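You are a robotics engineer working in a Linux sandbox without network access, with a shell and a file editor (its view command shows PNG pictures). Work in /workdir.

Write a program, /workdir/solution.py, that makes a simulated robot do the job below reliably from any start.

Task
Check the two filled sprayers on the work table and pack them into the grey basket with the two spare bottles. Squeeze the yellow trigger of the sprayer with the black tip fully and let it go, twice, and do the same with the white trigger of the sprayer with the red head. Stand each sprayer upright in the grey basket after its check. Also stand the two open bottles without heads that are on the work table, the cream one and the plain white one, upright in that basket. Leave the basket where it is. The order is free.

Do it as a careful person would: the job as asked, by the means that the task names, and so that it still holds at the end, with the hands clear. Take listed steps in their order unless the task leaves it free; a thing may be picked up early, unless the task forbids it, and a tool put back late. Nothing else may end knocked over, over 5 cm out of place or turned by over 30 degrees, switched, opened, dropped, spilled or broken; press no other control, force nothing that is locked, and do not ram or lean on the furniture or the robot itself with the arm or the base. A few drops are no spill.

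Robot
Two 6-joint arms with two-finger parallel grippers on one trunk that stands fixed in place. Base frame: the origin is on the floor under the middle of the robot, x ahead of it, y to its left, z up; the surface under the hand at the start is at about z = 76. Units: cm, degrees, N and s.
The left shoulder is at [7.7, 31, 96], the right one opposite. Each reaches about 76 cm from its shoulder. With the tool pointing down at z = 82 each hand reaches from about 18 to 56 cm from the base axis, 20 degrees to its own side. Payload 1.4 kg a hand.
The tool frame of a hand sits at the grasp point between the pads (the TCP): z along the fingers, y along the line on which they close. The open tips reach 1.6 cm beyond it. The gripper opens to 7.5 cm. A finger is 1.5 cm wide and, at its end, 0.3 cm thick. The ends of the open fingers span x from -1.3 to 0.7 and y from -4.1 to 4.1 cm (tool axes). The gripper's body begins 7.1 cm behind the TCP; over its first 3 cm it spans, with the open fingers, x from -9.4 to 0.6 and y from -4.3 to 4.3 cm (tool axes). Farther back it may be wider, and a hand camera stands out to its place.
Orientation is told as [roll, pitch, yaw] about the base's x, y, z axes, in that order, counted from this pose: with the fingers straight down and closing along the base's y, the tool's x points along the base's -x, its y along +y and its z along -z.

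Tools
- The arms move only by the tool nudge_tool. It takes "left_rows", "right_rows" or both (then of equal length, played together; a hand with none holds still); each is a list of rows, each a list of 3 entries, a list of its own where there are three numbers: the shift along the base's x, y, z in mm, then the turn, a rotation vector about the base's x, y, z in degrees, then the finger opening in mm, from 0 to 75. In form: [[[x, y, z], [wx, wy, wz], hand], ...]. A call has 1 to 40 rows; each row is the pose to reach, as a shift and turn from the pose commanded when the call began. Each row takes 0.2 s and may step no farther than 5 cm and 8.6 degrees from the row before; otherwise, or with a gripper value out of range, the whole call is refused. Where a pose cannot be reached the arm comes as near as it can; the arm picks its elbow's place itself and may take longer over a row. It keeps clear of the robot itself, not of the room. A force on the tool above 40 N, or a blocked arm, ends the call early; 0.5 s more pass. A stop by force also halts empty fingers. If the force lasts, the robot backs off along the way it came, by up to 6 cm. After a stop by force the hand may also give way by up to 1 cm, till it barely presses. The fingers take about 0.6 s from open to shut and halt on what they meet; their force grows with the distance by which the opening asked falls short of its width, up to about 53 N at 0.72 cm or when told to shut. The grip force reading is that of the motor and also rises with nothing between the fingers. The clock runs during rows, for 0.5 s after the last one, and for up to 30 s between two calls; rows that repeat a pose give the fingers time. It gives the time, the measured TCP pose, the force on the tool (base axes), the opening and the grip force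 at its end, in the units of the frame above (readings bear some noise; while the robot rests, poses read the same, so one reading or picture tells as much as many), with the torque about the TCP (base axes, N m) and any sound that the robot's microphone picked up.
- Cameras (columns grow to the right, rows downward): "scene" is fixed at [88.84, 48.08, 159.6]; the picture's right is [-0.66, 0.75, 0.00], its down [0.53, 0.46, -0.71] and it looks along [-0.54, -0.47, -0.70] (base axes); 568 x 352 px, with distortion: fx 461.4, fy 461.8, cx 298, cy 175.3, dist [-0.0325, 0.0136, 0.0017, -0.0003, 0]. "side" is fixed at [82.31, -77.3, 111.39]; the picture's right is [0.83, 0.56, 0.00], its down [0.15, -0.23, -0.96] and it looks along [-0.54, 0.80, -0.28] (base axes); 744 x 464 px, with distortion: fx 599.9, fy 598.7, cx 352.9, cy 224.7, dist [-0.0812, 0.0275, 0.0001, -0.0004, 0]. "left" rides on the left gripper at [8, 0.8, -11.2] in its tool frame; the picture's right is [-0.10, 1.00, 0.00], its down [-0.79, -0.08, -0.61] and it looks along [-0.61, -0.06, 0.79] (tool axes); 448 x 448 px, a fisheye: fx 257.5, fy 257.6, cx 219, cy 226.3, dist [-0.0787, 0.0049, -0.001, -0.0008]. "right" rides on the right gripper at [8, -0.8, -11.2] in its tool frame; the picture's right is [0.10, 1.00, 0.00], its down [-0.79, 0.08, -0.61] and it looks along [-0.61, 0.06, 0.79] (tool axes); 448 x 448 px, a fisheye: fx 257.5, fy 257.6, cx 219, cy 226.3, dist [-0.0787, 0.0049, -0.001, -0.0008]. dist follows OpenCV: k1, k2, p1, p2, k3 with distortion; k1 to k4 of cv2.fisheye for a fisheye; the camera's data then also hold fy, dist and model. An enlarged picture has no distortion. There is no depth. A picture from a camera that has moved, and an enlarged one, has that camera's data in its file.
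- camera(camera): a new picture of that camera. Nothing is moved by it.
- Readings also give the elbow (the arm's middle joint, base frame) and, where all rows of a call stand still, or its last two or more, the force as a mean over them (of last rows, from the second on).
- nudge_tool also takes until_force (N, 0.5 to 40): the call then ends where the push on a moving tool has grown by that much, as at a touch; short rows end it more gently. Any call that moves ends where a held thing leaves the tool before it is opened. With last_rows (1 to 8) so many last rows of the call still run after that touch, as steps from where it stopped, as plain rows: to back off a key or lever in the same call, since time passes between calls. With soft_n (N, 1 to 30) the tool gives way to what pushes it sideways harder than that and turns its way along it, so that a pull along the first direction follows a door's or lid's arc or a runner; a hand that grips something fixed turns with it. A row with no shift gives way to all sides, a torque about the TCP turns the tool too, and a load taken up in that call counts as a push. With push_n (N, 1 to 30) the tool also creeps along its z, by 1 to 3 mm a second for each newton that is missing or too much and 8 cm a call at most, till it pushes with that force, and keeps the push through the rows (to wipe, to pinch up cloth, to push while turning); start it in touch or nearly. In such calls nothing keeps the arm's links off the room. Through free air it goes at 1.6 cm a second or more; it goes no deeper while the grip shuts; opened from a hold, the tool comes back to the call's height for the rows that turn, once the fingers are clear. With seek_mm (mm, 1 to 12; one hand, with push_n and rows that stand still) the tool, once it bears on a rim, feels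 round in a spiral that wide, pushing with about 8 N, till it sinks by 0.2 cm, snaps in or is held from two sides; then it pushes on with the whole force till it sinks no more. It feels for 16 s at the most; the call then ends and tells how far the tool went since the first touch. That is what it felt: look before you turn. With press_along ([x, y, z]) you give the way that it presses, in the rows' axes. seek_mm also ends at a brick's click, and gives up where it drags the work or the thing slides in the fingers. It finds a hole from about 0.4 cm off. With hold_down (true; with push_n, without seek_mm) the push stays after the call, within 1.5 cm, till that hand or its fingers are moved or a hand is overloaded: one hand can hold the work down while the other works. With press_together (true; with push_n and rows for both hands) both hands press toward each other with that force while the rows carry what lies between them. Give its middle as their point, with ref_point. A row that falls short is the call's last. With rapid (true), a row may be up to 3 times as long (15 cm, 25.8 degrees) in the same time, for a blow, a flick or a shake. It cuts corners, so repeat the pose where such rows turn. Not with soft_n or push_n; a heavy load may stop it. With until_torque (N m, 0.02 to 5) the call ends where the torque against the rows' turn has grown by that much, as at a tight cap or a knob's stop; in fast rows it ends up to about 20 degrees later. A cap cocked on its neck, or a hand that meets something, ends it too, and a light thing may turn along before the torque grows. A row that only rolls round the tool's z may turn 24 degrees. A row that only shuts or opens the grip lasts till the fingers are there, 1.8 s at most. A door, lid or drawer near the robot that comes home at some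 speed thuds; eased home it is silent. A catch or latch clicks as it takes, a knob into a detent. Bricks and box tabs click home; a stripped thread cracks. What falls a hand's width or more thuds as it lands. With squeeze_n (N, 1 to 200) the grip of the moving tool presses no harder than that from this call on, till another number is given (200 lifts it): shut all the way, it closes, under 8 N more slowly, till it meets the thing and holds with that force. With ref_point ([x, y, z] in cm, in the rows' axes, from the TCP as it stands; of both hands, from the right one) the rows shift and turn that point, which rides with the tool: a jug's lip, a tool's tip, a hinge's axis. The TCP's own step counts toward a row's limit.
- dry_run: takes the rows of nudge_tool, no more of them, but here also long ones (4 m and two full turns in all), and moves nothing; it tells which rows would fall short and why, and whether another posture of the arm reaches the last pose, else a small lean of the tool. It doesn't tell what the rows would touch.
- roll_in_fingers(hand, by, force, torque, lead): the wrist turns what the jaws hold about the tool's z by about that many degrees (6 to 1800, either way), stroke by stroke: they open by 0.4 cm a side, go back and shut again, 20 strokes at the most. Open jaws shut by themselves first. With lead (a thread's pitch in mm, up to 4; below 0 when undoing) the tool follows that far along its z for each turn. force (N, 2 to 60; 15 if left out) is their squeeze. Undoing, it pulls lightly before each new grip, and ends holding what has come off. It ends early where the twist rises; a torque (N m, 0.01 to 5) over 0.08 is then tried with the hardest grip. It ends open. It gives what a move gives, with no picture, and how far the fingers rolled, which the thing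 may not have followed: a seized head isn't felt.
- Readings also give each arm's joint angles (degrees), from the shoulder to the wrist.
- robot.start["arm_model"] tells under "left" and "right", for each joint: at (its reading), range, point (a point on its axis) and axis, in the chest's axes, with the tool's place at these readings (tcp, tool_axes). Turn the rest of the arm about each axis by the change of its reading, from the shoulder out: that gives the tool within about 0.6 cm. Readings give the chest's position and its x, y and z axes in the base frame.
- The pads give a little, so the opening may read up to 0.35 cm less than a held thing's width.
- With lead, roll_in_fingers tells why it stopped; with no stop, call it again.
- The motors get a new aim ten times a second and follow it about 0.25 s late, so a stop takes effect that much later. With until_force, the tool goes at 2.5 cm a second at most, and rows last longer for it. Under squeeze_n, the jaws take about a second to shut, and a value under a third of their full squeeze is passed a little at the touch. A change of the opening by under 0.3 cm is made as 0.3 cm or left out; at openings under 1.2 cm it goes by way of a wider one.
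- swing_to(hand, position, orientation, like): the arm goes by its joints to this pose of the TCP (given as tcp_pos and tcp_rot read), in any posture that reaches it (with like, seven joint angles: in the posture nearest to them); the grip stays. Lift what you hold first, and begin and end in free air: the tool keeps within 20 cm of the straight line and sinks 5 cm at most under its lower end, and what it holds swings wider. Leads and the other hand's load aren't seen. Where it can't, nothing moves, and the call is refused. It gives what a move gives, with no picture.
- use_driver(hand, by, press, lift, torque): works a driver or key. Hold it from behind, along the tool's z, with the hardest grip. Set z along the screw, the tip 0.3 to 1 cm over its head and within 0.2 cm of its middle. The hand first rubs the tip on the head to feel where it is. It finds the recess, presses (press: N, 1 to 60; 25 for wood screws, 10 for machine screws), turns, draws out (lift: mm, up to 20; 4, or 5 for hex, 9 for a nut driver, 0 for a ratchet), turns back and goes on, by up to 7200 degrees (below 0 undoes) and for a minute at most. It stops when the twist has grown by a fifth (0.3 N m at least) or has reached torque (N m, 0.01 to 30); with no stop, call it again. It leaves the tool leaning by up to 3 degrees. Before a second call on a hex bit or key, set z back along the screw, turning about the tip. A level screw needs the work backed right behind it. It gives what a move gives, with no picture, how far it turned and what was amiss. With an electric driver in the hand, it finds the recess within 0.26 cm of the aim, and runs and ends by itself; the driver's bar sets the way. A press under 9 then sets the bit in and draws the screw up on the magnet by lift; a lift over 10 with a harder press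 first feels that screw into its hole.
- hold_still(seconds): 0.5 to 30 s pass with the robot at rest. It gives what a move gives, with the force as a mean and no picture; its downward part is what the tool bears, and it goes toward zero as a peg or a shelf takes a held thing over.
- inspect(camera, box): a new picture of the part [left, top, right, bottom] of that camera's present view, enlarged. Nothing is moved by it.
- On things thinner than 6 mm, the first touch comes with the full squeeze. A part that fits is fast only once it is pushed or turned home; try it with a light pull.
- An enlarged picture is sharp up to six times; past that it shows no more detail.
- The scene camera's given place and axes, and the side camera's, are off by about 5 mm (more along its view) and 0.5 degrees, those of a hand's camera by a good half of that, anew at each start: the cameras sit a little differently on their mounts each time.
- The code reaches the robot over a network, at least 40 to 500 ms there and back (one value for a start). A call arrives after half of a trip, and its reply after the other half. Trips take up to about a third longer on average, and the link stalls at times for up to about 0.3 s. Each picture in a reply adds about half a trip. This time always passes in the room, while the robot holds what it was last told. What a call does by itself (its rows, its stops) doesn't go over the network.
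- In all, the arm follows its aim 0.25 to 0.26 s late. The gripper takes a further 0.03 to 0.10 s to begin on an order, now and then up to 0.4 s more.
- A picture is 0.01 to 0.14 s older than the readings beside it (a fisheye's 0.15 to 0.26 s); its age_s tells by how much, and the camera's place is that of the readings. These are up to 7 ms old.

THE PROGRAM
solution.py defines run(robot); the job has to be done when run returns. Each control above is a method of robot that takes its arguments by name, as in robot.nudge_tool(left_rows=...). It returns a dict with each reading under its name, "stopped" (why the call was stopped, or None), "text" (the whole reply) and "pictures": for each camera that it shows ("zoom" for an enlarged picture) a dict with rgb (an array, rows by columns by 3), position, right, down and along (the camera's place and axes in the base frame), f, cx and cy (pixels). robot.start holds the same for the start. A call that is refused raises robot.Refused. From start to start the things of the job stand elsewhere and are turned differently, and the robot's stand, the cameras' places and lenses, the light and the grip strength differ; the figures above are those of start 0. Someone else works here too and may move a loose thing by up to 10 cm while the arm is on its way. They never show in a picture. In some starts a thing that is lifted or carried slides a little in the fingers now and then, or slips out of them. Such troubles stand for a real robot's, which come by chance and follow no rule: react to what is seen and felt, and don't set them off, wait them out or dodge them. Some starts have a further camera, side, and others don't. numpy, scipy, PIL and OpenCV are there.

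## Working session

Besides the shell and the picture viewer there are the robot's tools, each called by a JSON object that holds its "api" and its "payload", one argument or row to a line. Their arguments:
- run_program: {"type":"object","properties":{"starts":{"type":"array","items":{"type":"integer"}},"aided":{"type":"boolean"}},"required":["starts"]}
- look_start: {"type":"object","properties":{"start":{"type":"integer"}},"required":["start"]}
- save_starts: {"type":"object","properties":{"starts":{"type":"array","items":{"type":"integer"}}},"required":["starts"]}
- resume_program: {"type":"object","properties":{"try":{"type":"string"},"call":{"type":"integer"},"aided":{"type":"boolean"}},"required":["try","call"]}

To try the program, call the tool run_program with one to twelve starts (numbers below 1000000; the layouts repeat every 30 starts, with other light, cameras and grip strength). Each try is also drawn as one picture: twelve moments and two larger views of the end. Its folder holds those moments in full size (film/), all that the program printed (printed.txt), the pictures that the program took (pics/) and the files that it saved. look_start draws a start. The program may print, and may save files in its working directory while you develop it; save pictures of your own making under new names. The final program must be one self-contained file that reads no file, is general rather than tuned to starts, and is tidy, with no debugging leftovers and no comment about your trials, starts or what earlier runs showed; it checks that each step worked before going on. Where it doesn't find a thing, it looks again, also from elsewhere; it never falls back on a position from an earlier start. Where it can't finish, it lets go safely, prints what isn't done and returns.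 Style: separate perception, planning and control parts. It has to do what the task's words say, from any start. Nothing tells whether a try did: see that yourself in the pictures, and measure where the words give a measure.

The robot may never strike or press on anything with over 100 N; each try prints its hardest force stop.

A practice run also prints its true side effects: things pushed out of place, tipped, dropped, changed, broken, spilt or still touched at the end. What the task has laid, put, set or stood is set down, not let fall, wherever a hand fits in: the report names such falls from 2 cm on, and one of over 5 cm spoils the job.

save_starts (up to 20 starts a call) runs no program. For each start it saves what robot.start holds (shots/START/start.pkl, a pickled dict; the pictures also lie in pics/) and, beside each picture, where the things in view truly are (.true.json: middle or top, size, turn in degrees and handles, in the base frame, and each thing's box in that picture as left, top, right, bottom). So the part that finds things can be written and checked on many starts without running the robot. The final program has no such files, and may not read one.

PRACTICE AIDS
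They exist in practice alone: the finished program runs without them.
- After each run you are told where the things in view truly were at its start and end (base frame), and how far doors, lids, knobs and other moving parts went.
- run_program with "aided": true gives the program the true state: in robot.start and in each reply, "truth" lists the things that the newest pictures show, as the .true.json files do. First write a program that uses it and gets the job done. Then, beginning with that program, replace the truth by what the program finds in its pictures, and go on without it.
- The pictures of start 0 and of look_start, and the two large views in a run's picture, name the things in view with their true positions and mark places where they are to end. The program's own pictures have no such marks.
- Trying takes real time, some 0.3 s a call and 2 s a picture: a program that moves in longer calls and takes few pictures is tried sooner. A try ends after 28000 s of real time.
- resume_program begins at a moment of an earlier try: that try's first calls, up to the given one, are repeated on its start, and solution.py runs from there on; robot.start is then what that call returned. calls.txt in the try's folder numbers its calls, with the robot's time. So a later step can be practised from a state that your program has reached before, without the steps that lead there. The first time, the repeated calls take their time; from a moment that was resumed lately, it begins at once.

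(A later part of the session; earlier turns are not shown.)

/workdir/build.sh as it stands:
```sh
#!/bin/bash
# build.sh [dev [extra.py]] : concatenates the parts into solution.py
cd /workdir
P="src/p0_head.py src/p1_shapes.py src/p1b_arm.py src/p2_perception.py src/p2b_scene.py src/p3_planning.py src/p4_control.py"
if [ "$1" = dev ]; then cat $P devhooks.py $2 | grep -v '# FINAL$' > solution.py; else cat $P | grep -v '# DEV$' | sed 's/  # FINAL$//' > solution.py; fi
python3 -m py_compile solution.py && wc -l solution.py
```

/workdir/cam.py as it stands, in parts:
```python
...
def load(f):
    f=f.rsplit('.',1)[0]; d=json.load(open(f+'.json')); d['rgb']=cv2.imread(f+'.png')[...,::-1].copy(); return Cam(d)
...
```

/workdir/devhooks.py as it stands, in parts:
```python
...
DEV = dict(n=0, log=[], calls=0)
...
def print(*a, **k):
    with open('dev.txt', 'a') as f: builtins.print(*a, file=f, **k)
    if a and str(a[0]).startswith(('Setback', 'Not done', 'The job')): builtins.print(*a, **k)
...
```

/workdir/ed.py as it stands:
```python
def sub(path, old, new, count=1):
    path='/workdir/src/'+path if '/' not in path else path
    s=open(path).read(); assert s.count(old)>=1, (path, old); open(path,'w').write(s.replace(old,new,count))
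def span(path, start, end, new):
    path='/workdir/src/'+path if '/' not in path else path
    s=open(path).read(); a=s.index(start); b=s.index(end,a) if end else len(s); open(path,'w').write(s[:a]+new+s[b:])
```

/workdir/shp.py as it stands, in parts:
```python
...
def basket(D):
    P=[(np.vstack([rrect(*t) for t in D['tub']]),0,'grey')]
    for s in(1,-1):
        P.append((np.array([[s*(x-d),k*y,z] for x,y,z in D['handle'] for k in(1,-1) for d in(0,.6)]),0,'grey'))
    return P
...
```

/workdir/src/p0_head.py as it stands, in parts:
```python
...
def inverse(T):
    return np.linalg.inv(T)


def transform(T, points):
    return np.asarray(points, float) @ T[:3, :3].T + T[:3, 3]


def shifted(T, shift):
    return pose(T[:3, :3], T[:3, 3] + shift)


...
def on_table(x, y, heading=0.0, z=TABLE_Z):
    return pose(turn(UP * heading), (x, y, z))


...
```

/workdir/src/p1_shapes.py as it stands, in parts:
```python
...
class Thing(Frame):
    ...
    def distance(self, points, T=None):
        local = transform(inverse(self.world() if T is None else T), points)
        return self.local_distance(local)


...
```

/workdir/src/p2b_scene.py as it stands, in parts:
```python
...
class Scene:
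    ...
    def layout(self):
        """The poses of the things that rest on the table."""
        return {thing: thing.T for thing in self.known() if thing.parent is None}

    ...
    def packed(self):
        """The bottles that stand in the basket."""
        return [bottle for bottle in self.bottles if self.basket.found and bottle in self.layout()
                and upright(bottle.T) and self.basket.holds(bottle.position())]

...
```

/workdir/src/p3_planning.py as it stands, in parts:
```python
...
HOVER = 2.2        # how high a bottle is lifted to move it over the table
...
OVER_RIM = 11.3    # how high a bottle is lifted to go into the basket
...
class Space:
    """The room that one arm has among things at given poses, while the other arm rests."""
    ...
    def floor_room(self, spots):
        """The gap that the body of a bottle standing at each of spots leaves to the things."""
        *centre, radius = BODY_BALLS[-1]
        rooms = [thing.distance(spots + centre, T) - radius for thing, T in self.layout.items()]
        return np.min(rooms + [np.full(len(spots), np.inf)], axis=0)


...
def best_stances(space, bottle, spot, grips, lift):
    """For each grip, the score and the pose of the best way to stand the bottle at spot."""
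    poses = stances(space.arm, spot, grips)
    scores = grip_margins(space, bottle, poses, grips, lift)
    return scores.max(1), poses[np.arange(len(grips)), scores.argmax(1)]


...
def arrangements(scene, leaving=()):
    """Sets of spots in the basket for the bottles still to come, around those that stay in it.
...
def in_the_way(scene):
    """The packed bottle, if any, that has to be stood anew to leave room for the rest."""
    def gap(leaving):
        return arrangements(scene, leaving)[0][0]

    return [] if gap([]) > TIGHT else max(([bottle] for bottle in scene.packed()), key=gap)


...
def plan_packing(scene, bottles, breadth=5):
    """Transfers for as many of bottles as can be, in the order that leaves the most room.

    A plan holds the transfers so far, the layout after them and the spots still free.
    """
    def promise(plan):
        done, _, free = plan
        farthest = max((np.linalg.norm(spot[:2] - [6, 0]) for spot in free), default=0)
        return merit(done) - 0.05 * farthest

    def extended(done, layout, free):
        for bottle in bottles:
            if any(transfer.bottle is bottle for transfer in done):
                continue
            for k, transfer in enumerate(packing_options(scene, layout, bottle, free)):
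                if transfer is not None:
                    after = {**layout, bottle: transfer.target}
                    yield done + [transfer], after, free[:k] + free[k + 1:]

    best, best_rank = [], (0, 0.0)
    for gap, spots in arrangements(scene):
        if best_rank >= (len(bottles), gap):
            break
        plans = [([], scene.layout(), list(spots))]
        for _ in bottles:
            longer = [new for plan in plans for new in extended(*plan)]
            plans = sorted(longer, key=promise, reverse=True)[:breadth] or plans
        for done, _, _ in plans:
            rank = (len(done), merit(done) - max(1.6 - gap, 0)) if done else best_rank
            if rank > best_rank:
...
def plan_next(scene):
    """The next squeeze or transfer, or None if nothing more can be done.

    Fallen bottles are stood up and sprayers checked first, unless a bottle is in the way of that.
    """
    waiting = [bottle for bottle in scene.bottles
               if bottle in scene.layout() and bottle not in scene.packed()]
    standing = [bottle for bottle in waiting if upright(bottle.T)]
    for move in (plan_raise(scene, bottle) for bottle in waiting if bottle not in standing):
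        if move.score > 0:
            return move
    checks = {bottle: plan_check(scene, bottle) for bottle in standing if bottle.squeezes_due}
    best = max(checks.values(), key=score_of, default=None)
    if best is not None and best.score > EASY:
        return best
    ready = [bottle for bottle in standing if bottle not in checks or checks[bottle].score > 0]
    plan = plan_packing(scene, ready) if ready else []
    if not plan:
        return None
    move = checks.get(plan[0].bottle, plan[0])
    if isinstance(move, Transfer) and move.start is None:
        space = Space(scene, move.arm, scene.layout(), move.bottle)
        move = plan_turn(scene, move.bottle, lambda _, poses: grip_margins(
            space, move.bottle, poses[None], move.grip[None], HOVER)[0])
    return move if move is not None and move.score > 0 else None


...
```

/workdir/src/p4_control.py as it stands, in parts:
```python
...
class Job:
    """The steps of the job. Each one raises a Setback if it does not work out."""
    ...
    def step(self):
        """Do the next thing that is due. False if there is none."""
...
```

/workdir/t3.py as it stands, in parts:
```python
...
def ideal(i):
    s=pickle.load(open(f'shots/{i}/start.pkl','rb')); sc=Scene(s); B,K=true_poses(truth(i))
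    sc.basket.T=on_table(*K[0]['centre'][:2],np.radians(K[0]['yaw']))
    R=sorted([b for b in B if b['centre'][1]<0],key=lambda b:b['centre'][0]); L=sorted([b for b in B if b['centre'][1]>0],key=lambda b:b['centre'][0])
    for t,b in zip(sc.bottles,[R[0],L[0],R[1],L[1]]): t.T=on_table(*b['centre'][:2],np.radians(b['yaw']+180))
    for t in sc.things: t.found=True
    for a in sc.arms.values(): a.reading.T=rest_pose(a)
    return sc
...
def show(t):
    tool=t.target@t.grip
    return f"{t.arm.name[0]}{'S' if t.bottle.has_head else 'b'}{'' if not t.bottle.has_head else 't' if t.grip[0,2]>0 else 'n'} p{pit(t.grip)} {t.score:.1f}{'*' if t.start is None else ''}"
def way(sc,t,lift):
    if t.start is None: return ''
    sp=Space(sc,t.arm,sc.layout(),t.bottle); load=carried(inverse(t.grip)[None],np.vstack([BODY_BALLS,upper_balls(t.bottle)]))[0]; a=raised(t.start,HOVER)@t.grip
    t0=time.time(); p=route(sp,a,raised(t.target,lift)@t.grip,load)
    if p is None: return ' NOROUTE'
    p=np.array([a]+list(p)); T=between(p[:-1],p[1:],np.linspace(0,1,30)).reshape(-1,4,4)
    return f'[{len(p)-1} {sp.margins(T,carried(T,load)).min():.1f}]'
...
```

```bash
cd /workdir && cat > /tmp/e2.py <<'EOF'
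from ed import *
sub('p3_planning.py','''        for bottle in bottles:
            if any(transfer.bottle is bottle for transfer in done):
                continue
            for k, transfer''','''        left = [bottle for bottle in bottles if all(step.bottle is not bottle for step in done)]
        for bottle in [bottle for bottle in left if bottle in scene.packed()] or left:
            for k, transfer''')
sub('p3_planning.py','''    for gap, spots in arrangements(scene):
        if best_rank >= (len(bottles), gap):''','''    for gap, spots in arrangements(scene, bottles):
        if gap <= 0 or best_rank >= (len(bottles), gap):''')
sub('p3_planning.py','''    A plan holds the transfers so far, the layout after them and the spots still free.
''','''    One that stands in the basket already goes first.
    A plan holds the transfers so far, the layout after them and the spots still free.
''')
sub('p3_planning.py','''    plan = plan_packing(scene, ready) if ready else []
''','''    plan = ready and (plan_packing(scene, in_the_way(scene) + ready) or plan_packing(scene, ready))
''')
EOF
python3 /tmp/e2.py && ./build.sh dev && cat > t32.py <<'EOF'
# planner sim in which one placed bottle is displaced inside the basket
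from t3 import *
def sim(sc,rng,when):
    log=[]; n=0
    for _ in range(14):
        if len(sc.packed())==4: return True,log
        m=plan_next(sc)
        if m is None: return False,log+['NOPLAN']
        b=m.bottle
        if isinstance(m,Squeeze): b.squeezes_due=0
        elif not m.packs:
            log.append('(turn '+show(m)+way(sc,m,HOVER)+')'); b.T=m.target
        else:
            again=b in sc.packed()
            w=way(sc,m,OVER_RIM); log.append(('AGAIN ' if again else '')+show(m)+w); b.T=m.target
            if 'NO' in w: return False,log
            n+=1
            if n==when:
                for _ in range(200):
                    a=rng.uniform(0,6.3); r=rng.uniform(2,5); T=shifted(b.T,(r*np.cos(a),r*np.sin(a),0))
                    if all(o.distance(T[:3,3]+[0,0,5.6])>4.65 for o in sc.things if o is not b): b.T=T; break
                log.append(f'<moved {r:.1f} gap {arrangements(sc)[0][0]:.1f}>')
    return False,log+['LOOP']
for i in range(int(sys.argv[1]),int(sys.argv[2])):
    sc=ideal(i%30); rng=np.random.default_rng(i)
    ok,log=sim(sc,rng,1+i%3); print(i,'ok ' if ok else 'FAIL',' '.join(log),flush=True)
EOF
export OMP_NUM_THREADS=1; (python3 t32.py 0 15 > /tmp/a.txt 2>&1 &  python3 t32.py 15 30 > /tmp/b.txt 2>&1; wait); cat /tmp/a.txt /tmp/b.txt | cut -c1-220
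```

```text
2116 solution.py
0 ok  rb p55 1.7[2 2.7] <moved 2.8 gap 0.8> lSt p75 1.4[2 2.1] lb p45 1.8[3 3.0] rSt p55 1.6[3 2.9]
1 ok  lb p45 1.8[2 2.7] lSt p55 1.6[3 1.6] <moved 4.9 gap 0.5> rb p45 1.8[2 1.6] AGAIN lSt p40 1.9[1 0.9] lSt p20 1.5[2 2.0]
2 ok  (turn lSt p20 1.5[1 3.6]) (turn rSt p5 1.3[1 2.5]) rb p35 1.8[2 2.4] lSt p65 1.6[5 1.8] lSt p20 1.5[4 1.7] <moved 2.3 gap 1.3> lb p35 1.9[2 1.4]
3 ok  lb p55 1.7[3 2.4] <moved 3.7 gap 0.3> lSt p65 1.5[2 2.5] rb p35 1.9[2 2.8] rSt p65 1.5[2 2.7]
4 ok  (turn lSt p5 1.4[1 3.6]) (turn rSt p10 1.3[1 3.5]) rSt p45 1.8[2 3.1] lb p35 1.8[2 2.7] <moved 3.5 gap 2.0> rb p35 1.9[2 2.6] rSt p65 1.5[2 2.3]
5 ok  (turn lSn p40 1.5[1 4.5]) (turn rSt p25 1.2[1 3.7]) rSt p40 1.8[2 2.8] lb p35 1.9[3 2.3] rb p35 2.0[3 2.4] <moved 2.1 gap 1.3> rSt p55 1.6[2 2.2]
6 ok  (turn rSt p10 1.4[1 3.6]) (turn lSt p5 1.4[1 3.6]) lSt p65 1.6[2 2.9] <moved 3.0 gap 1.4> lb p45 1.8[2 2.3] rb p35 1.9[2 2.7] rSt p65 1.5[2 2.3]
7 ok  rb p35 1.7[2 2.2] rSt p60 1.6[2 2.7] <moved 3.7 gap 1.1> lb p45 1.8[2 1.6] rSt p25 1.5[3 2.8]
8 ok  rb p25 1.8[2 2.8] rSt p65 1.5[2 2.9] lb p35 1.9[2 2.9] <moved 3.1 gap 2.1> lSt p65 1.5[3 1.5]
9 ok  (turn rSt p25 1.5[1 2.7]) (turn lSn p40 1.4[1 4.2]) rSt p40 1.8[2 2.7] <moved 2.2 gap 1.3> lb p25 1.8[2 2.5] rb p35 2.0[2 2.9] lSn p40 1.5[2 2.5]
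10 ok  (turn rSt p25 1.5[1 3.7]) (turn lSn p40 1.4[1 4.2]) rSt p40 1.7[2 3.0] lb p35 1.8[2 2.6] <moved 2.6 gap 2.0> rb p35 1.9[2 2.9] rSt p55 1.6[2 2.4]
11 ok  lb p45 1.8[3 2.6] lSt p65 1.5[2 2.4] rb p35 1.9[3 3.2] <moved 2.1 gap 2.0> rSt p65 1.5[2 2.8]
12 ok  rb p55 1.7[2 2.1] <moved 4.8 gap 1.5> rSt p75 1.4[4 3.0] lb p35 1.8[3 2.4] (turn lSt p75 1.2[1 3.0]) rSt p45 1.7[2 2.9]
13 ok  lb p55 1.7[2 2.4] rb p45 1.8[3 2.0] <moved 4.6 gap 0.1> AGAIN rb p45 1.8[1 1.9] rSt p75 1.4[2 2.6] (turn lSt p70 1.0[1 1.5]) rSt p35 1.6[2 2.7]
14 ok  rb p65 1.6[2 2.4] lb p55 1.7[2 2.9] lSt p65 1.5[2 2.5] <moved 3.7 gap -0.4> AGAIN lSt p65 1.7[1 2.7] rSt p65 1.5[2 2.8]
15 ok  lSt p55 1.6[3 2.0] <moved 4.4 gap 1.1> rb p45 1.8[2 3.3] rSt p75 1.4[2 2.1] lb p35 1.9[2 2.0]
16 ok  lb p55 1.7[4 1.6] rSt p75 1.4[2 2.1] <moved 2.1 gap 2.0> lb p35 1.8[2 2.9] lSt p55 1.6[2 2.9]
17 ok  rb p35 1.8[2 2.2] lb p35 1.8[2 2.9] lSt p65 1.5[2 2.7] <moved 3.1 gap 1.7> rSt p65 1.5[2 2.6]
18 ok  lb p45 1.7[2 2.4] <moved 3.7 gap -0.1> AGAIN lb p45 1.8[1 3.5] lSt p65 1.5[2 2.5] rb p35 1.9[2 3.2] rSt p65 1.5[3 2.3]
19 ok  (turn lSt p5 1.4[1 3.6]) (turn rSt p10 1.4[1 3.6]) rSt p50 1.7[2 2.4] lb p45 1.7[3 2.6] <moved 3.3 gap 1.2> rb p35 1.9[2 2.8] rSt p65 1.5[2 2.3]
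20 ok  rSt p65 1.5[2 2.9] lSt p65 1.5[2 1.5] rb p35 1.9[2 2.8] <moved 3.4 gap -0.8> AGAIN rb p35 1.9[1 0.1] lb p35 1.9[2 2.7]
21 ok  lSt p75 1.5[2 1.9] <moved 3.8 gap 1.3> lb p55 1.7[2 1.8] rb p55 1.7[2 3.0] (turn lSt p10 1.1[1 2.9]) lSt p50 1.7[2 1.9]
22 ok  (turn lSt p20 1.5[1 3.0]) (turn rSt p5 1.3[1 3.6]) lb p45 1.8[2 2.6] lSt p65 1.6[3 2.5] <moved 5.0 gap 0.5> rb p45 1.9[2 2.7] lSt p20 1.5[3 1.2]
23 ok  rb p45 1.8[2 2.9] lb p45 1.8[2 1.9] lSt p65 1.5[2 2.6] <moved 3.0 gap -0.0> AGAIN lSt p40 1.9[1 2.6] rSt p65 1.5[2 2.0]
24 ok  lb p35 1.7[4 2.5] <moved 3.5 gap 0.1> AGAIN lb p35 1.9[1 2.5] (turn lSt p70 1.0[1 1.5]) rSt p40 1.7[2 2.3] rb p45 1.8[3 2.6] (turn rSt p70 1.0[1 1.5]) lSt p45 1.7[4 2.3]
25 ok  (turn rSt p10 1.4[1 3.6]) (turn lSt p5 1.4[1 3.6]) lb p25 1.8[2 2.6] rSt p35 1.6[2 2.6] <moved 2.0 gap 2.0> rb p35 1.9[2 3.1] rSt p65 1.5[2 2.3]
26 ok  lb p65 1.6[2 3.0] rb p35 1.8[2 3.0] lSt p65 1.5[2 2.6] <moved 2.7 gap 0.2> AGAIN lSt p55 1.8[1 0.8] rSt p65 1.5[2 2.9]
27 ok  lb p45 1.8[2 2.1] <moved 2.9 gap 0.6> rb p35 1.8[3 2.9] rSt p55 1.6[2 2.8] rSt p20 1.5[2 2.2]
28 ok  (turn lSt p5 1.4[1 3.6]) (turn rSt p10 1.4[1 3.3]) lb p35 1.8[2 2.3] rSt p40 1.7[3 3.2] <moved 2.1 gap 1.2> rb p35 2.0[3 2.0] rSt p65 1.5[3 2.3]
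29 ok  (turn rSt p10 1.4[1 3.6]) (turn lSt p5 1.4[1 3.6]) lSt p60 1.6[2 2.2] rb p35 1.9[2 2.1] rSt p65 1.5[3 2.3] <moved 2.8 gap 0.2> AGAIN rSt p45 1.9[1 1.3] lb p35 1.9[3 2.6]
```

```bash
cd /workdir && cat > e40.py <<'EOF'


_plan_place = plan_place
def plan_place(scene, arm, planned):
    """dev: stand the n-th bottle where it blocks the other spots"""
    if 'when' not in DEV: DEV['when'] = int(abs(scene.basket.T[1, 3]) * 10) % 3
    if len(scene.packed()) == DEV['when'] and DEV.get('bad', arm.load) is arm.load and not DEV.get('over'):
        if 'spot' not in DEV:
            space, grip = Space(scene, arm, scene.layout()), inverse(arm.load.T)
            rng = np.random.default_rng(1); held = arm.load
            for _ in range(400):
                local = np.r_[rng.uniform(-8, 8), rng.uniform(-4.5, 4.5), 0.3]
                spot = transform(scene.basket.T, local)
                if space.floor_room(spot[None])[0] < 0.8: continue
                state = held.T, held.parent
                held.T, held.parent = on_table(*spot[:2], 0, spot[2]), None
                gap = arrangements(scene)[0][0]
                held.T, held.parent = state
                if gap > -0.3: continue
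                scores, targets = best_stances(space, held, spot, grip[None], OVER_RIM)
                if scores[0] > 1.0:
                    DEV['spot'], DEV['bad'] = targets[0], held
                    print("Setback (dev): blocking spot", np.round(local, 1), round(gap, 1)); break
            else:
                DEV['over'] = True
                return _plan_place(scene, arm, planned)
        return DEV['spot']
    return _plan_place(scene, arm, planned)
_set_down = Job.set_down
def set_down(self, arm, target):
    if 'spot' in DEV: DEV['over'] = True
    _set_down(self, arm, target)
Job.set_down = set_down
EOF
./build.sh dev e40.py
```

```text
2149 solution.py
```

{"api": "run_program", "payload": {
  "starts": [60001,60002,60007,60013,60014,60020],
  "aided": true
}}

```text
start 60001: the program ran to its end; ended at 468 s after 280 calls; force stops 0; side effects: none; picture: runs/040_start60001/film.png
truly, at the start (base frame, cm): black-tipped spray head trigger middle [37.0, 35.4, 92.4], turned to -0.0 degrees (shut 0.0, open 20.0); spray bottle middle [37.0, 32.0, 83.7], turned -90.0 degrees; grey basket top [42.0, 0.5, 76.3], turned -168.0 degrees; red spray head trigger middle [37.0, -25.5, 92.4], turned to -0.0 degrees (shut 0.0, open 20.0); spray bottle middle [37.0, -22.0, 83.7], turned 90.0 degrees; spray bottle middle [52.0, -21.0, 83.7], turned -90.0 degrees; spray bottle middle [66.8, 34.4, 83.7], turned 173.0 degrees; red spray head middle [37.0, -22.4, 86.8], turned 90.0 degrees; black-tipped spray head middle [37.0, 32.4, 86.8], turned -90.0 degrees; red spray head nozzle middle [37.0, -26.9, 96.3], turned to 90.0 degrees (shut 0.0, open 90.0); black-tipped spray head nozzle middle [37.0, 36.9, 96.3], turned to 90.0 degrees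 (shut 0.0, open 90.0); basket middle [42.0, 0.5, 81.3], turned -168.0 degrees
truly, at the end (base frame, cm): black-tipped spray head trigger middle [35.0, 0.8, 92.7], turned to -0.0 degrees (shut 0.0, open 20.0); spray bottle middle [32.6, 3.3, 84.0], turned 134.0 degrees; grey basket top [42.0, 0.5, 76.3], turned -168.0 degrees; red spray head trigger middle [55.0, -4.6, 92.7], turned to -0.0 degrees (shut 0.0, open 20.0); spray bottle middle [52.2, -2.6, 84.0], turned 145.0 degrees; spray bottle middle [40.4, -4.5, 84.0], turned -64.0 degrees; spray bottle middle [44.4, 5.8, 84.0], turned 137.0 degrees; black-tipped spray head middle [32.8, 3.0, 87.1], turned 134.0 degrees; black-tipped spray head nozzle middle [36.0, -0.2, 96.6], turned to 90.0 degrees (shut 0.0, open 90.0); red spray head nozzle middle [56.2, -5.4, 96.6], turned to 90.0 degrees (shut 0.0, open 90.0); red spray head middle [52.5, -2.8, 87.1], turned 145.0 degrees
truly, parts that move: black-tipped spray head trigger turns from 0 (shut) to 20 (open) degrees: -0 at the start, -0 to 20 on the way, -0 at the end; red spray head trigger turns from 0 (shut) to 20 (open) degrees: -0 at the start, -0 to 20 on the way, -0 at the end; red spray head nozzle turns from 0 (shut) to 90 (open) degrees: 90 at the start, 90 to 90 on the way, 90 at the end; black-tipped spray head nozzle turns from 0 (shut) to 90 (open) degrees: 90 at the start, 90 to 90 on the way, 90 at the end
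Setback (dev): blocking spot [-3.  -0.7  0.3] -0.8
The job is done.

start 60002: the program ran to its end; ended at 521 s after 319 calls; force stops 0; side effects: none; picture: runs/040_start60002/film.png
truly, at the start (base frame, cm): black-tipped spray head trigger middle [32.0, 35.5, 92.4], turned to -0.0 degrees (shut 0.0, open 20.0); spray bottle middle [32.0, 32.0, 83.7], turned -90.0 degrees; grey basket top [35.4, 1.8, 76.3], turned 83.0 degrees; red spray head trigger middle [32.0, -25.5, 92.4], turned to -0.0 degrees (shut 0.0, open 20.0); spray bottle middle [32.0, -22.0, 83.7], turned 90.0 degrees; spray bottle middle [49.1, -23.4, 83.7], turned -5.0 degrees; spray bottle middle [52.9, 40.5, 83.7], turned 109.0 degrees; black-tipped spray head middle [32.0, 32.4, 86.8], turned -90.0 degrees; black-tipped spray head nozzle middle [32.0, 36.9, 96.3], turned to 90.0 degrees (shut 0.0, open 90.0); red spray head middle [32.0, -22.4, 86.8], turned 90.0 degrees; red spray head nozzle middle [32.0, -26.9, 96.3], turned to 90.0 degrees (shut 0.0, open 90.0); basket middle [35.4, 1.8, 81.3], turned 83.0 degrees
truly, at the end (base frame, cm): black-tipped spray head trigger middle [29.2, 2.6, 92.7], turned to -0.0 degrees (shut 0.0, open 20.0); spray bottle middle [30.6, -0.6, 84.0], turned -66.0 degrees; grey basket top [35.4, 1.8, 76.3], turned 84.0 degrees; red spray head trigger middle [29.9, 8.8, 92.7], turned to -0.0 degrees (shut 0.0, open 20.0); spray bottle middle [31.8, 11.7, 84.0], turned 58.0 degrees; spray bottle middle [40.7, 4.4, 84.0], turned -1.0 degrees; spray bottle middle [39.4, -8.1, 84.0], turned 76.0 degrees; red spray head middle [31.6, 11.3, 87.1], turned 58.0 degrees; red spray head nozzle middle [29.2, 7.6, 96.6], turned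 to 90.0 degrees (shut 0.0, open 90.0); black-tipped spray head nozzle middle [28.6, 3.9, 96.6], turned to 90.0 degrees (shut 0.0, open 90.0); black-tipped spray head middle [30.5, -0.2, 87.1], turned -66.0 degrees; basket middle [35.4, 1.8, 81.3], turned 84.0 degrees
truly, parts that move: black-tipped spray head trigger turns from 0 (shut) to 20 (open) degrees: -0 at the start, -0 to 20 on the way, -0 at the end; red spray head trigger turns from 0 (shut) to 20 (open) degrees: -0 at the start, -0 to 20 on the way, -0 at the end; black-tipped spray head nozzle turns from 0 (shut) to 90 (open) degrees: 90 at the start, 90 to 90 on the way, 90 at the end; red spray head nozzle turns from 0 (shut) to 90 (open) degrees: 90 at the start, 90 to 90 on the way, 90 at the end; seedling turns from -85 (shut) to 85 (open) degrees: 0 at the start, 0 to 0 on the way, 0 at the end; seedling turns from -85 (shut) to 85 (open) degrees: 0 at the start, 0 to 0 on the way, 0 at the end; seedling turns from -85 (shut) to 85 (open) degrees: 0 at the start, 0 to 0 on the way, 0 at the end
The job is done.

start 60007: the program ran to its end; ended at 395 s after 288 calls; force stops 0; side effects: none; picture: runs/040_start60007/film.png
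truly, at the start (base frame, cm): black-tipped spray head trigger middle [37.0, 25.4, 92.4], turned to -0.0 degrees (shut 0.0, open 20.0); spray bottle middle [37.0, 22.0, 83.7], turned -90.0 degrees; grey basket top [51.9, -8.8, 76.3], turned -167.0 degrees; red spray head trigger middle [37.0, -35.5, 92.4], turned to -0.0 degrees (shut 0.0, open 20.0); spray bottle middle [37.0, -32.0, 83.7], turned 90.0 degrees; spray bottle middle [51.3, -35.3, 83.7], turned -90.0 degrees; spray bottle middle [62.4, 25.5, 83.7], turned -5.0 degrees; red spray head middle [37.0, -32.4, 86.8], turned 90.0 degrees; red spray head nozzle middle [37.0, -36.9, 96.3], turned to 90.0 degrees (shut 0.0, open 90.0); black-tipped spray head nozzle middle [37.0, 26.9, 96.3], turned to 90.0 degrees (shut 0.0, open 90.0); black-tipped spray head middle [37.0, 22.4, 86.8], turned -90.0 degrees; basket middle [51.9, -8.8, 81.3], turned -167.0 degrees; sponge middle [60.0, 55.0, 77.6]
truly, at the end (base frame, cm): black-tipped spray head trigger middle [59.6, -11.3, 92.7], turned to -0.0 degrees (shut 0.0, open 20.0); spray bottle middle [56.3, -12.4, 84.0], turned -161.0 degrees; grey basket top [51.9, -8.8, 76.3], turned -167.0 degrees; red spray head trigger middle [47.5, -14.4, 92.7], turned to -0.0 degrees (shut 0.0, open 20.0); spray bottle middle [44.3, -15.6, 84.0], turned -159.0 degrees; spray bottle middle [59.9, -1.8, 84.0], turned -102.0 degrees; spray bottle middle [48.4, -4.5, 84.0], turned -38.0 degrees; red spray head middle [44.7, -15.5, 87.1], turned -159.0 degrees; red spray head nozzle middle [48.9, -13.8, 96.6], turned to 90.0 degrees (shut 0.0, open 90.0); black-tipped spray head middle [56.7, -12.3, 87.1], turned -161.0 degrees; black-tipped spray head nozzle middle [60.9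, -10.8, 96.6], turned to 90.0 degrees (shut 0.0, open 90.0)
truly, parts that move: black-tipped spray head trigger turns from 0 (shut) to 20 (open) degrees: -0 at the start, -0 to 20 on the way, -0 at the end; red spray head trigger turns from 0 (shut) to 20 (open) degrees: -0 at the start, -0 to 20 on the way, -0 at the end; red spray head nozzle turns from 0 (shut) to 90 (open) degrees: 90 at the start, 90 to 90 on the way, 90 at the end; black-tipped spray head nozzle turns from 0 (shut) to 90 (open) degrees: 90 at the start, 90 to 90 on the way, 90 at the end; seedling turns from -85 (shut) to 85 (open) degrees: 0 at the start, 0 to 0 on the way, 0 at the end; seedling turns from -85 (shut) to 85 (open) degrees: 0 at the start, 0 to 0 on the way, 0 at the end
Setback (dev): blocking spot [-5.9 -0.9  0.3] -0.8
The job is done.

start 60013: the program ran to its end; ended at 490 s after 262 calls; force stops 0; side effects: none; picture: runs/040_start60013/film.png
truly, at the start (base frame, cm): black-tipped spray head trigger middle [42.0, 30.4, 92.4], turned to -0.0 degrees (shut 0.0, open 20.0); spray bottle middle [42.0, 27.0, 83.7], turned -90.0 degrees; grey basket top [53.7, -0.4, 76.3], turned 23.0 degrees; red spray head trigger middle [42.0, -30.5, 92.4], turned to -0.0 degrees (shut 0.0, open 20.0); spray bottle middle [42.0, -27.0, 83.7], turned 90.0 degrees; spray bottle middle [53.8, -39.9, 83.7], turned -1.0 degrees; spray bottle middle [66.1, 29.5, 83.7], turned -159.0 degrees; black-tipped spray head middle [42.0, 27.4, 86.8], turned -90.0 degrees; black-tipped spray head nozzle middle [42.0, 31.9, 96.3], turned to 90.0 degrees (shut 0.0, open 90.0); red spray head middle [42.0, -27.4, 86.8], turned 90.0 degrees; red spray head nozzle middle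 [42.0, -31.9, 96.3], turned to 90.0 degrees (shut 0.0, open 90.0); basket middle [53.7, -0.4, 81.3], turned 23.0 degrees
truly, at the end (base frame, cm): black-tipped spray head trigger middle [51.1, -6.7, 92.7], turned to -0.0 degrees (shut 0.0, open 20.0); spray bottle middle [48.0, -8.2, 84.0], turned -154.0 degrees; grey basket top [53.7, -0.4, 76.3], turned 23.0 degrees; red spray head trigger middle [60.7, -7.2, 92.7], turned to -0.0 degrees (shut 0.0, open 20.0); spray bottle middle [59.1, -4.1, 84.0], turned 117.0 degrees; spray bottle middle [48.0, 2.6, 84.0], turned 48.0 degrees; spray bottle middle [60.6, 7.3, 84.0], turned -166.0 degrees; black-tipped spray head middle [48.3, -8.0, 87.1], turned -154.0 degrees; black-tipped spray head nozzle middle [52.3, -6.0, 96.6], turned to 90.0 degrees (shut 0.0, open 90.0); red spray head nozzle middle [61.3, -8.4, 96.6], turned to 90.0 degrees (shut 0.0, open 90.0); red spray head middle [59.3, -4.4, 87.1], turned 117.0 degrees
truly, parts that move: black-tipped spray head trigger turns from 0 (shut) to 20 (open) degrees: -0 at the start, -0 to 20 on the way, -0 at the end; red spray head trigger turns from 0 (shut) to 20 (open) degrees: -0 at the start, -0 to 20 on the way, -0 at the end; black-tipped spray head nozzle turns from 0 (shut) to 90 (open) degrees: 90 at the start, 90 to 90 on the way, 90 at the end; red spray head nozzle turns from 0 (shut) to 90 (open) degrees: 90 at the start, 90 to 90 on the way, 90 at the end
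Setback: the sprayer with the red head does not stand where it was set down.
The job is done.

start 60014: the program ran to its end; ended at 569 s after 293 calls; force stops 0; side effects: none; picture: runs/040_start60014/film.png
truly, at the start (base frame, cm): black-tipped spray head trigger middle [37.0, 30.4, 92.4], turned to -0.0 degrees (shut 0.0, open 20.0); spray bottle middle [37.0, 27.0, 83.7], turned -90.0 degrees; grey basket top [58.0, -3.0, 76.3], turned 11.0 degrees; red spray head trigger middle [37.0, -30.5, 92.4], turned to -0.0 degrees (shut 0.0, open 20.0); spray bottle middle [37.0, -27.0, 83.7], turned 90.0 degrees; spray bottle middle [52.8, -36.6, 83.7], turned -87.0 degrees; spray bottle middle [63.0, 30.2, 83.7], turned -180.0 degrees; black-tipped spray head middle [37.0, 27.4, 86.8], turned -90.0 degrees; red spray head middle [37.0, -27.4, 86.8], turned 90.0 degrees; black-tipped spray head nozzle middle [37.0, 31.9, 96.3], turned to 90.0 degrees (shut 0.0, open 90.0); red spray head nozzle middle [37.0, -31.9, 96.3], turned to 90.0 degrees (shut 0.0, open 90.0); basket middle [58.0, -3.0, 81.3], turned 11.0 degrees
truly, at the end (base frame, cm): black-tipped spray head trigger middle [63.5, 4.3, 92.7], turned to -0.0 degrees (shut 0.0, open 20.0); spray bottle middle [60.5, 2.6, 84.0], turned -149.0 degrees; grey basket top [58.0, -3.0, 76.3], turned 11.0 degrees; red spray head trigger middle [45.8, -1.7, 92.7], turned to -0.0 degrees (shut 0.0, open 20.0); spray bottle middle [48.6, 0.3, 84.0], turned 36.0 degrees; spray bottle middle [67.7, -6.0, 84.0], turned -88.0 degrees; spray bottle middle [56.4, -8.3, 84.0], turned 140.0 degrees; red spray head nozzle middle [44.7, -2.5, 96.6], turned to 90.0 degrees (shut 0.0,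 open 90.0); red spray head middle [48.3, 0.1, 87.1], turned 36.0 degrees
truly, parts that move: black-tipped spray head trigger turns from 0 (shut) to 20 (open) degrees: -0 at the start, -0 to 20 on the way, -0 at the end; red spray head trigger turns from 0 (shut) to 20 (open) degrees: -0 at the start, -0 to 20 on the way, -0 at the end; black-tipped spray head nozzle turns from 0 (shut) to 90 (open) degrees: 90 at the start, 90 to 90 on the way, 90 at the end; red spray head nozzle turns from 0 (shut) to 90 (open) degrees: 90 at the start, 90 to 90 on the way, 90 at the end; seedling turns from -85 (shut) to 85 (open) degrees: 0 at the start, 0 to 0 on the way, 0 at the end
Setback (dev): blocking spot [-3.  -0.7  0.3] -0.8
The job is done.

start 60020: the program ran to its end; ended at 470 s after 293 calls; force stops 0; side effects: none; picture: runs/040_start60020/film.png
truly, at the start (base frame, cm): black-tipped spray head trigger middle [37.0, 30.4, 92.4], turned to -0.0 degrees (shut 0.0, open 20.0); spray bottle middle [37.0, 27.0, 83.7], turned -90.0 degrees; grey basket top [55.2, -2.2, 76.3], turned -4.0 degrees; red spray head trigger middle [37.0, -30.5, 92.4], turned to -0.0 degrees (shut 0.0, open 20.0); spray bottle middle [37.0, -27.0, 83.7], turned 90.0 degrees; spray bottle middle [48.2, -27.1, 83.7], turned 93.0 degrees; spray bottle middle [58.2, 22.7, 83.7], turned 90.0 degrees; red spray head middle [37.0, -27.4, 86.8], turned 90.0 degrees; black-tipped spray head nozzle middle [37.0, 31.9, 96.3], turned to 90.0 degrees (shut 0.0, open 90.0); red spray head nozzle middle [37.0, -31.9, 96.3], turned to 90.0 degrees (shut 0.0, open 90.0); black-tipped spray head middle [37.0, 27.4, 86.8], turned -90.0 degrees; basket middle [55.2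, -2.2, 81.3], turned -4.0 degrees; sponge middle [60.0, 60.0, 77.6]
truly, at the end (base frame, cm): black-tipped spray head trigger middle [67.3, -5.9, 92.7], turned to -0.0 degrees (shut 0.0, open 20.0); spray bottle middle [64.1, -7.2, 84.0], turned -159.0 degrees; grey basket top [55.2, -2.2, 76.3], turned -4.0 degrees; red spray head trigger middle [62.5, 0.7, 92.7], turned to -0.0 degrees (shut 0.0, open 20.0); spray bottle middle [59.4, 2.3, 84.0], turned 153.0 degrees; spray bottle middle [52.0, -6.6, 84.0], turned 117.0 degrees; spray bottle middle [46.9, 3.0, 84.0], turned 65.0 degrees
truly, parts that move: black-tipped spray head trigger turns from 0 (shut) to 20 (open) degrees: -0 at the start, -0 to 20 on the way, -0 at the end; red spray head trigger turns from 0 (shut) to 20 (open) degrees: -0 at the start, -0 to 20 on the way, -0 at the end; black-tipped spray head nozzle turns from 0 (shut) to 90 (open) degrees: 90 at the start, 90 to 90 on the way, 90 at the end; red spray head nozzle turns from 0 (shut) to 90 (open) degrees: 90 at the start, 90 to 90 on the way, 90 at the end
Setback (dev): blocking spot [-3.  -0.7  0.3] -0.8
The job is done.
```

```bash
cd /workdir && python3 sm.py runs/040_* | cut -c1-200; grep -h "lead" runs/040_*/dev.txt | awk '{print $NF}' | python3 -c "
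import sys,numpy as np
v=np.array(sys.stdin.read().split(),float); print(len(v),np.percentile(v,[50,75,90,97,100]))"; grep -h -A2 "lower" runs/040_*/dev.txt | grep lower | awk '{print $2,$4}' | tr '\n' ';'
```

```text
== runs/040_start60001
CHECK red right 1.7 sq4.75/20.0/52.5/1 sq4.71/20.0/54.2/1
CHECK black left 1.7 sq4.75/20.0/53.8/1 sq4.75/20.0/54.5/1
PICK first left 1.8 p45 g3.53
Setback (dev): blocking spot [-3.  -0.7  0.3] -0.8
PICK first left 1.9 p35 g3.53
PICK red left 1.6 p50 g1.82
PICK second right 1.9 p35 g3.31
PICK black left 1.6 p30 g1.82
The job is done.
== runs/040_start60002
PICK black left 1.2 p5n g1.82
CHECK black left 1.7 sq4.76/20.0/53.7/1 sq4.74/20.0/53.4/1
PICK red right 1.1 p35n g1.86
CHECK red right 1.3 sq4.74/20.0/53.5/1 sq4.74/18.0/53.0/1
PICK first right 1.8 p35 g3.59
PICK second left 1.8 p35 unsettled0.45 g3.66
PICK red right 1.7 p40n g1.86 !! ["right hand out of reach, approached as far as the arm can: row 1 (row 1: the arm can'
PICK black left 1.5 p30n g1.84
The job is done.
== runs/040_start60007
CHECK black left 1.7 sq4.74/20.0/57.6/1 sq4.74/20.0/57.6/1
CHECK red right 1.7 sq4.74/20.0/58.0/1 sq4.74/20.0/57.1/1
PICK first right 1.7 p55 g3.48
PICK black right 1.6 p55 g1.81
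PICK second left 1.8 p45 g3.37
Setback (dev): blocking spot [-5.9 -0.9  0.3] -0.8
PICK second right 1.9 p45 g3.37
PICK red right 1.5 p25 g1.81
The job is done.
== runs/040_start60013
CHECK red right 2.0 sq4.77/20.0/51.4/1 sq4.77/20.0/50.8/1
CHECK black left 2.0 sq4.77/20.0/50.9/1 sq4.77/20.0/50.9/1
PICK second left 1.7 p55 g3.46
PICK first right 1.9 p35 g3.44
PICK red left 1.3 p70 g1.82
Setback: the sprayer with the red head does not stand where it was set down.
PICK black right 1.4 p75 g1.82 !! held
The job is done.
== runs/040_start60014
CHECK red right 1.8 sq4.73/20.0/52.6/1 sq4.71/20.0/52.1/1
CHECK black left 1.8 sq4.73/20.0/52.2/1 sq4.75/20.0/52.0/1
PICK second right 1.6 p65 g3.42
PICK first left 1.7 p55 g3.29
Setback (dev): blocking spot [-3.  -0.7  0.3] -0.8
PICK first right 1.8 p45 g3.4
PICK black right 1.5 p65 g1.82
PICK red right 1.5 p40n g1.82
The job is done.
== runs/040_start60020
CHECK red right 1.8 sq4.75/20.0/48.9/1 sq4.71/20.0/50.4/1
CHECK black left 1.8 sq4.77/20.0/50.7/1 sq4.76/20.0/50.0/1
PICK black right 1.5 p65 g1.81
PICK red left 1.5 p65 g1.85
Setback (dev): blocking spot [-3.  -0.7  0.3] -0.8
PICK red left 1.7 p60 g1.81 !! held
PICK first right 1.9 p35 g3.37
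PICK second left 1.9 p35 g3.46
The job is done.
180 [0.27   0.4325 0.774  2.8667 5.07  ]
1.0 -0.14;1.13 -0.09;1.12 -0.04;1.23 -0.23;1.13 -0.1;0.75 -0.0;1.08 -0.02;1.06 0.02;1.08 -0.01;0.95 0.0;1.22 -0.02;0.88 -0.04;0.84 -0.09;0.86 -0.14;0.92 -0.04;0.86 -0.15;1.03 -0.01;0.96 -0.16;0.84 0.1;0.95 -0.04;1.13 0.16;0.9 0.1;0.92 -0.05;0.8 0.04;1.12 -0.03;1.08 -0.04;0.94 -0.01;1.28 -0.07;0.72 -0.19;1.17 -0.06;
```

```bash
cd /workdir && awk '/PICK sprayer with the red/{p=1} p' runs/040_start60013/dev.txt | cut -c1-170 | grep -v "^ [0-9]" | head -80; echo ======; grep -n -B12 -A12 "held" runs/040_start60020/dev.txt | cut -c1-170| grep -v "[-:] [0-9]\.[0-9][0-9]/"
```

```text
PICK sprayer with the red head left 1.3 pitch 110 [ 0.8  0.  18. ]
   agree l 0.73 step [ 0.4  0.5 -0.1 -0.3  0.8  0.1]
  look034 c160 y basket[0.5, -0.2, -0.0] red head[0.6, 0.1, -0.0]
   agree l 0.60 step [ 0.2  0.  -0.2  0.1  0.2 -0.4]
  look035 c164 y basket[0.5, -0.2, -0.0] red head[0.6, 0.0, -0.0]
   settle 5.18r 0.15 sag [-0.2 -0.5 -0.5] lead 0.26
   agree l 0.51 step [ 0.  -0.  -0.1 -0.1  0.2 -0. ]
  look036 c166 y basket[0.5, -0.2, -0.0] red head[0.6, 0.0, -0.0]
   gripped 1.82 40.0
   settle 2.04r 1.91r 0.69 sag [ 0.1 -1.1  4. ] lead 2.81
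   agree l 0.00 step [ 0.2 -0.1 -0.1  0.1  0.2 -0.1]
  look037 c173 y basket[0.5, -0.2, -0.0] red head[0.8, -0.1, 0.2] tilt 1/1
   load 1.82 [8.600e-01 1.000e-02 1.809e+01] 110 z 77.53 q [0.41 0.62]
   agree l 0.00 step [ 0.2 -0.2 -0.2 -0.1  0.6  0.3]
  look038 c179 y basket[0.5, -0.2, -0.0] red head[0.9, 0.1, 0.1] tilt 4/4
   load 1.82 [ 0.91 -0.02 18.07] 110 z 89.34 q [0.41 0.62]
   agree l 0.00 step [ 0.2 -0.2  0.1  0.2  0.3 -0.2]
  look039 c183 y basket[0.6, -0.2, -0.0] red head[0.7, 0.0, 0.1] tilt 5/6
   load 1.82 [ 0.9  -0.   18.05] 110 z 87.94 q [0.55 0.62]
   agree l 0.00 step [ 0.2  0.  -0.1 -0.1  0.5  0.3]
  look040 c187 y basket[0.6, -0.2, -0.0] red head[0.7, -0.2, 0.1] tilt 5/6
   load 1.82 [ 0.88 -0.03 18.07] 110 z 87.59 q [0.46 0.63]
   agree l 0.00 step [ 0.1 -0.2  0.1  0.2  0.4 -0.2]
  look041 c191 y basket[0.6, -0.2, -0.0] red head[0.7, 0.1, 0.1] tilt 5/5
   load 1.82 [ 9.000e-01 -1.000e-02  1.807e+01] 110 z 87.61 q [0.5  0.63]
PLACE [ 3.  -4.8  0.3]
   settle 0.12r 0.56 0.56 0.67 0.21 sag [ 0.2 -0.8  3.5] lead 0.39
   agree l 0.45 step [ 0.1  0.   0.1  0.3  0.3 -0.5]
  look042 c199 y basket[0.6, -0.2, -0.0] red head[0.4, -0.1, 0.0] tilt 1/1
   load 1.82 [ 1.   -0.02 18.09] 111 z 78.22 q [0.57 0.61]
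   settle 1.03 0.51 0.21 sag [ 0.9 -1.   3.4] lead 0.47
   lower 0.84 -> 0.1 [ 0.6 -0.9  2.4]
   agree l 0.43 step [-0.1  0.1 -0.1 -0.1 -0.1 -0.4]
  look043 c205 y basket[0.6, -0.2, -0.0] red head[0.4, -0.1, 0.1] tilt 1/1
   load 1.82 [ 1.020e+00 -1.000e-02  1.809e+01] 111 z 76.47 q [0.58 0.62]
   agree l 0.49 step [-0.  -0.2  0.   0.4 -0.2  0.4]
  look044 c210 y basket[0.6, -0.2, -0.0]
Setback: the sprayer with the red head does not stand where it was set down.
   detect sprayer with the red head [59.4 -4.4 76. ] 0.59 1.57 
   agree l 0.65 step [-0.  -0.  -0.   0.2 -0.3  0.4]
   agree r 0.57 step [-0.1 -0.   0.  -0.3 -0.   0.1]
  look045 c216 
PICK sprayer with the black tip right 1.4 pitch 105 [ 0.8  0.  17.8]
   agree r 0.73 step [ 0.3 -0.2 -0.1  0.5  0.1 -0.1]
  look046 c221 
   agree r 0.65 step [ 0.2 -0.  -0.2 -0.5  0.  -0.2]
  look047 c225 
   settle 5.22r 0.19 sag [0.2 0.4 0.2] lead 0.42
   agree r 0.49 step [ 0.   0.  -0.1 -0.1  0.   0.1]
  look048 c227 
   gripped 1.82 40.4
   !! held
   settle 2.03r 1.92r sag [0.3 0.4 2.7] lead 4.21
   agree r 0.00 step [ 0.1  0.   0.  -0.2  0.   0.2]
  look049 c235 lack tip[0.2, -0.2, 0.1] tilt 3/3
   load 1.82 [ 0.67 -0.03 18.01] 104 z 76.28 q [0.39 0.64]
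   agree r 0.23 step [ 0.1  0.2 -0.4  0.1  0.2 -0.2]
  look050 c241 lack tip[0.7, 0.0, -0.1] tilt 2/2
   load 1.82 [ 0.82 -0.04 18.  ] 105 z 88.13 q [0.4  0.63]
PLACE [-8.9 -4.8  0.3]
   settle 0.78r 0.32 0.12 sag [1.3 0.6 4.7] lead 0.27
   agree r 0.54 step [ 0.1 -0.  -0.3  0.3  0.1 -0.1]
  look051 c247 lack tip[0.4, -0.2, -0.1] tilt 1/0
   load 1.82 [ 0.96 -0.05 18.01] 105 z 79.12 q [0.4  0.63]
   settle 1.95 0.06 sag [1.4 0.7 4.1] lead 0.06
   lower 0.95 -> -0.04 [1.2 0.6 3.3]
   agree r 0.48 step [-0.  -0.1  0.1  0.1 -0.1 -0.1]
  look052 c252 lack tip[0.3, -0.2, -0.1] tilt 1/1
   load 1.82 [ 1.03  0.02 17.98] 105 z 76.31 q [0.44 0.63]
   agree r 0.57 step [-0.2  0.  -0.1  0.3  0.1  0.3]
  look053 c257 
   agree l 0.60 step [-0.1 -0.1 -0.   0.   0.   0.3]
   agree r 0.56 step [-0.   0.   0.  -0.3 -0.2 -0.1]
  look054 c262 
The job is done.
======
189-   agree l 0.72 step [ 0.   0.  -0.   0.1 -0.1 -0. ]
190-  look034 c175 
193-   agree l 0.74 step [-0.1 -0.  -0.  -0.1  0.1 -0.1]
194-  look035 c179 
195-   settle 5.73 0.13 sag [ 0.3 -0.7 -0.5] lead 0.22
197-   agree l 0.67 step [ 0.  -0.1  0.   0.1 -0.2  0.3]
198-  look036 c181 
199-   gripped 1.81 40.3
200:   !! held
201-   settle 2.10r 2.01r 1.15r sag [ 1.2 -1.4  2.5] lead 5.07
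204-   agree l 0.73 step [ 0.1 -0.   0.  -0.   0.5 -0.2]
205-  look037 c190 red head[0.2, -0.0, -0.1] tilt 4/4
206-   load 1.81 [ 0.85 -0.04 18.23] 121 z 77.36 q [0.67 0.64]
209-   agree l 0.57 step [ 0.1 -0.2 -0.   0.   0.1  0.1]
210-  look038 c194 red head[0.2, -0.1, -0.1] tilt 0/0
211-   load 1.81 [ 0.85 -0.04 18.25] 121 z 87.17 q [0.66 0.66]
212-PLACE [3.  4.8 0.3]
```

```bash
cd /workdir && grep -n -B8 -A8 "look044" runs/040_start60013/dev.txt | cut -c1-170
```

```text
235-   agree l 0.43 step [-0.1  0.1 -0.1 -0.1 -0.1 -0.4]
236-  look043 c205 y basket[0.6, -0.2, -0.0] red head[0.4, -0.1, 0.1] tilt 1/1
237-   load 1.82 [ 1.020e+00 -1.000e-02  1.809e+01] 111 z 76.47 q [0.58 0.62]
238- 0.71/1.6 0.05/1.5   detect sprayer with the red head [60.3 -2.2 76.3] 0.27 1.48 
239- 0.75/1.8 0.61/0.5 0.66/1.5
240- 0.72/2.1 0.74/1.8 0.48/0.7   detect first open bottle [44.7 -0.7 76.3] 0.3 1.11 
241- 0.66/1.5
242-   agree l 0.49 step [-0.  -0.2  0.   0.4 -0.2  0.4]
243:  look044 c210 y basket[0.6, -0.2, -0.0]
244-Setback: the sprayer with the red head does not stand where it was set down.
245- 0.72/2.0 0.76/2.0 0.60/1.6 0.66/1.5
246-   detect sprayer with the red head [59.4 -4.4 76. ] 0.59 1.57 
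247- 0.73/3.6 0.55/2.9 0.72/4.0 0.59/2.8 0.67/2.4
248- 0.73/3.6 0.55/2.9 0.72/4.0 0.59/2.8 0.67/2.5
249-   agree l 0.65 step [-0.  -0.  -0.   0.2 -0.3  0.4]
250-   agree r 0.57 step [-0.1 -0.   0.  -0.3 -0.   0.1]
251-  look045 c216 
```

View /workdir/runs/040_start60013/look044.jpg

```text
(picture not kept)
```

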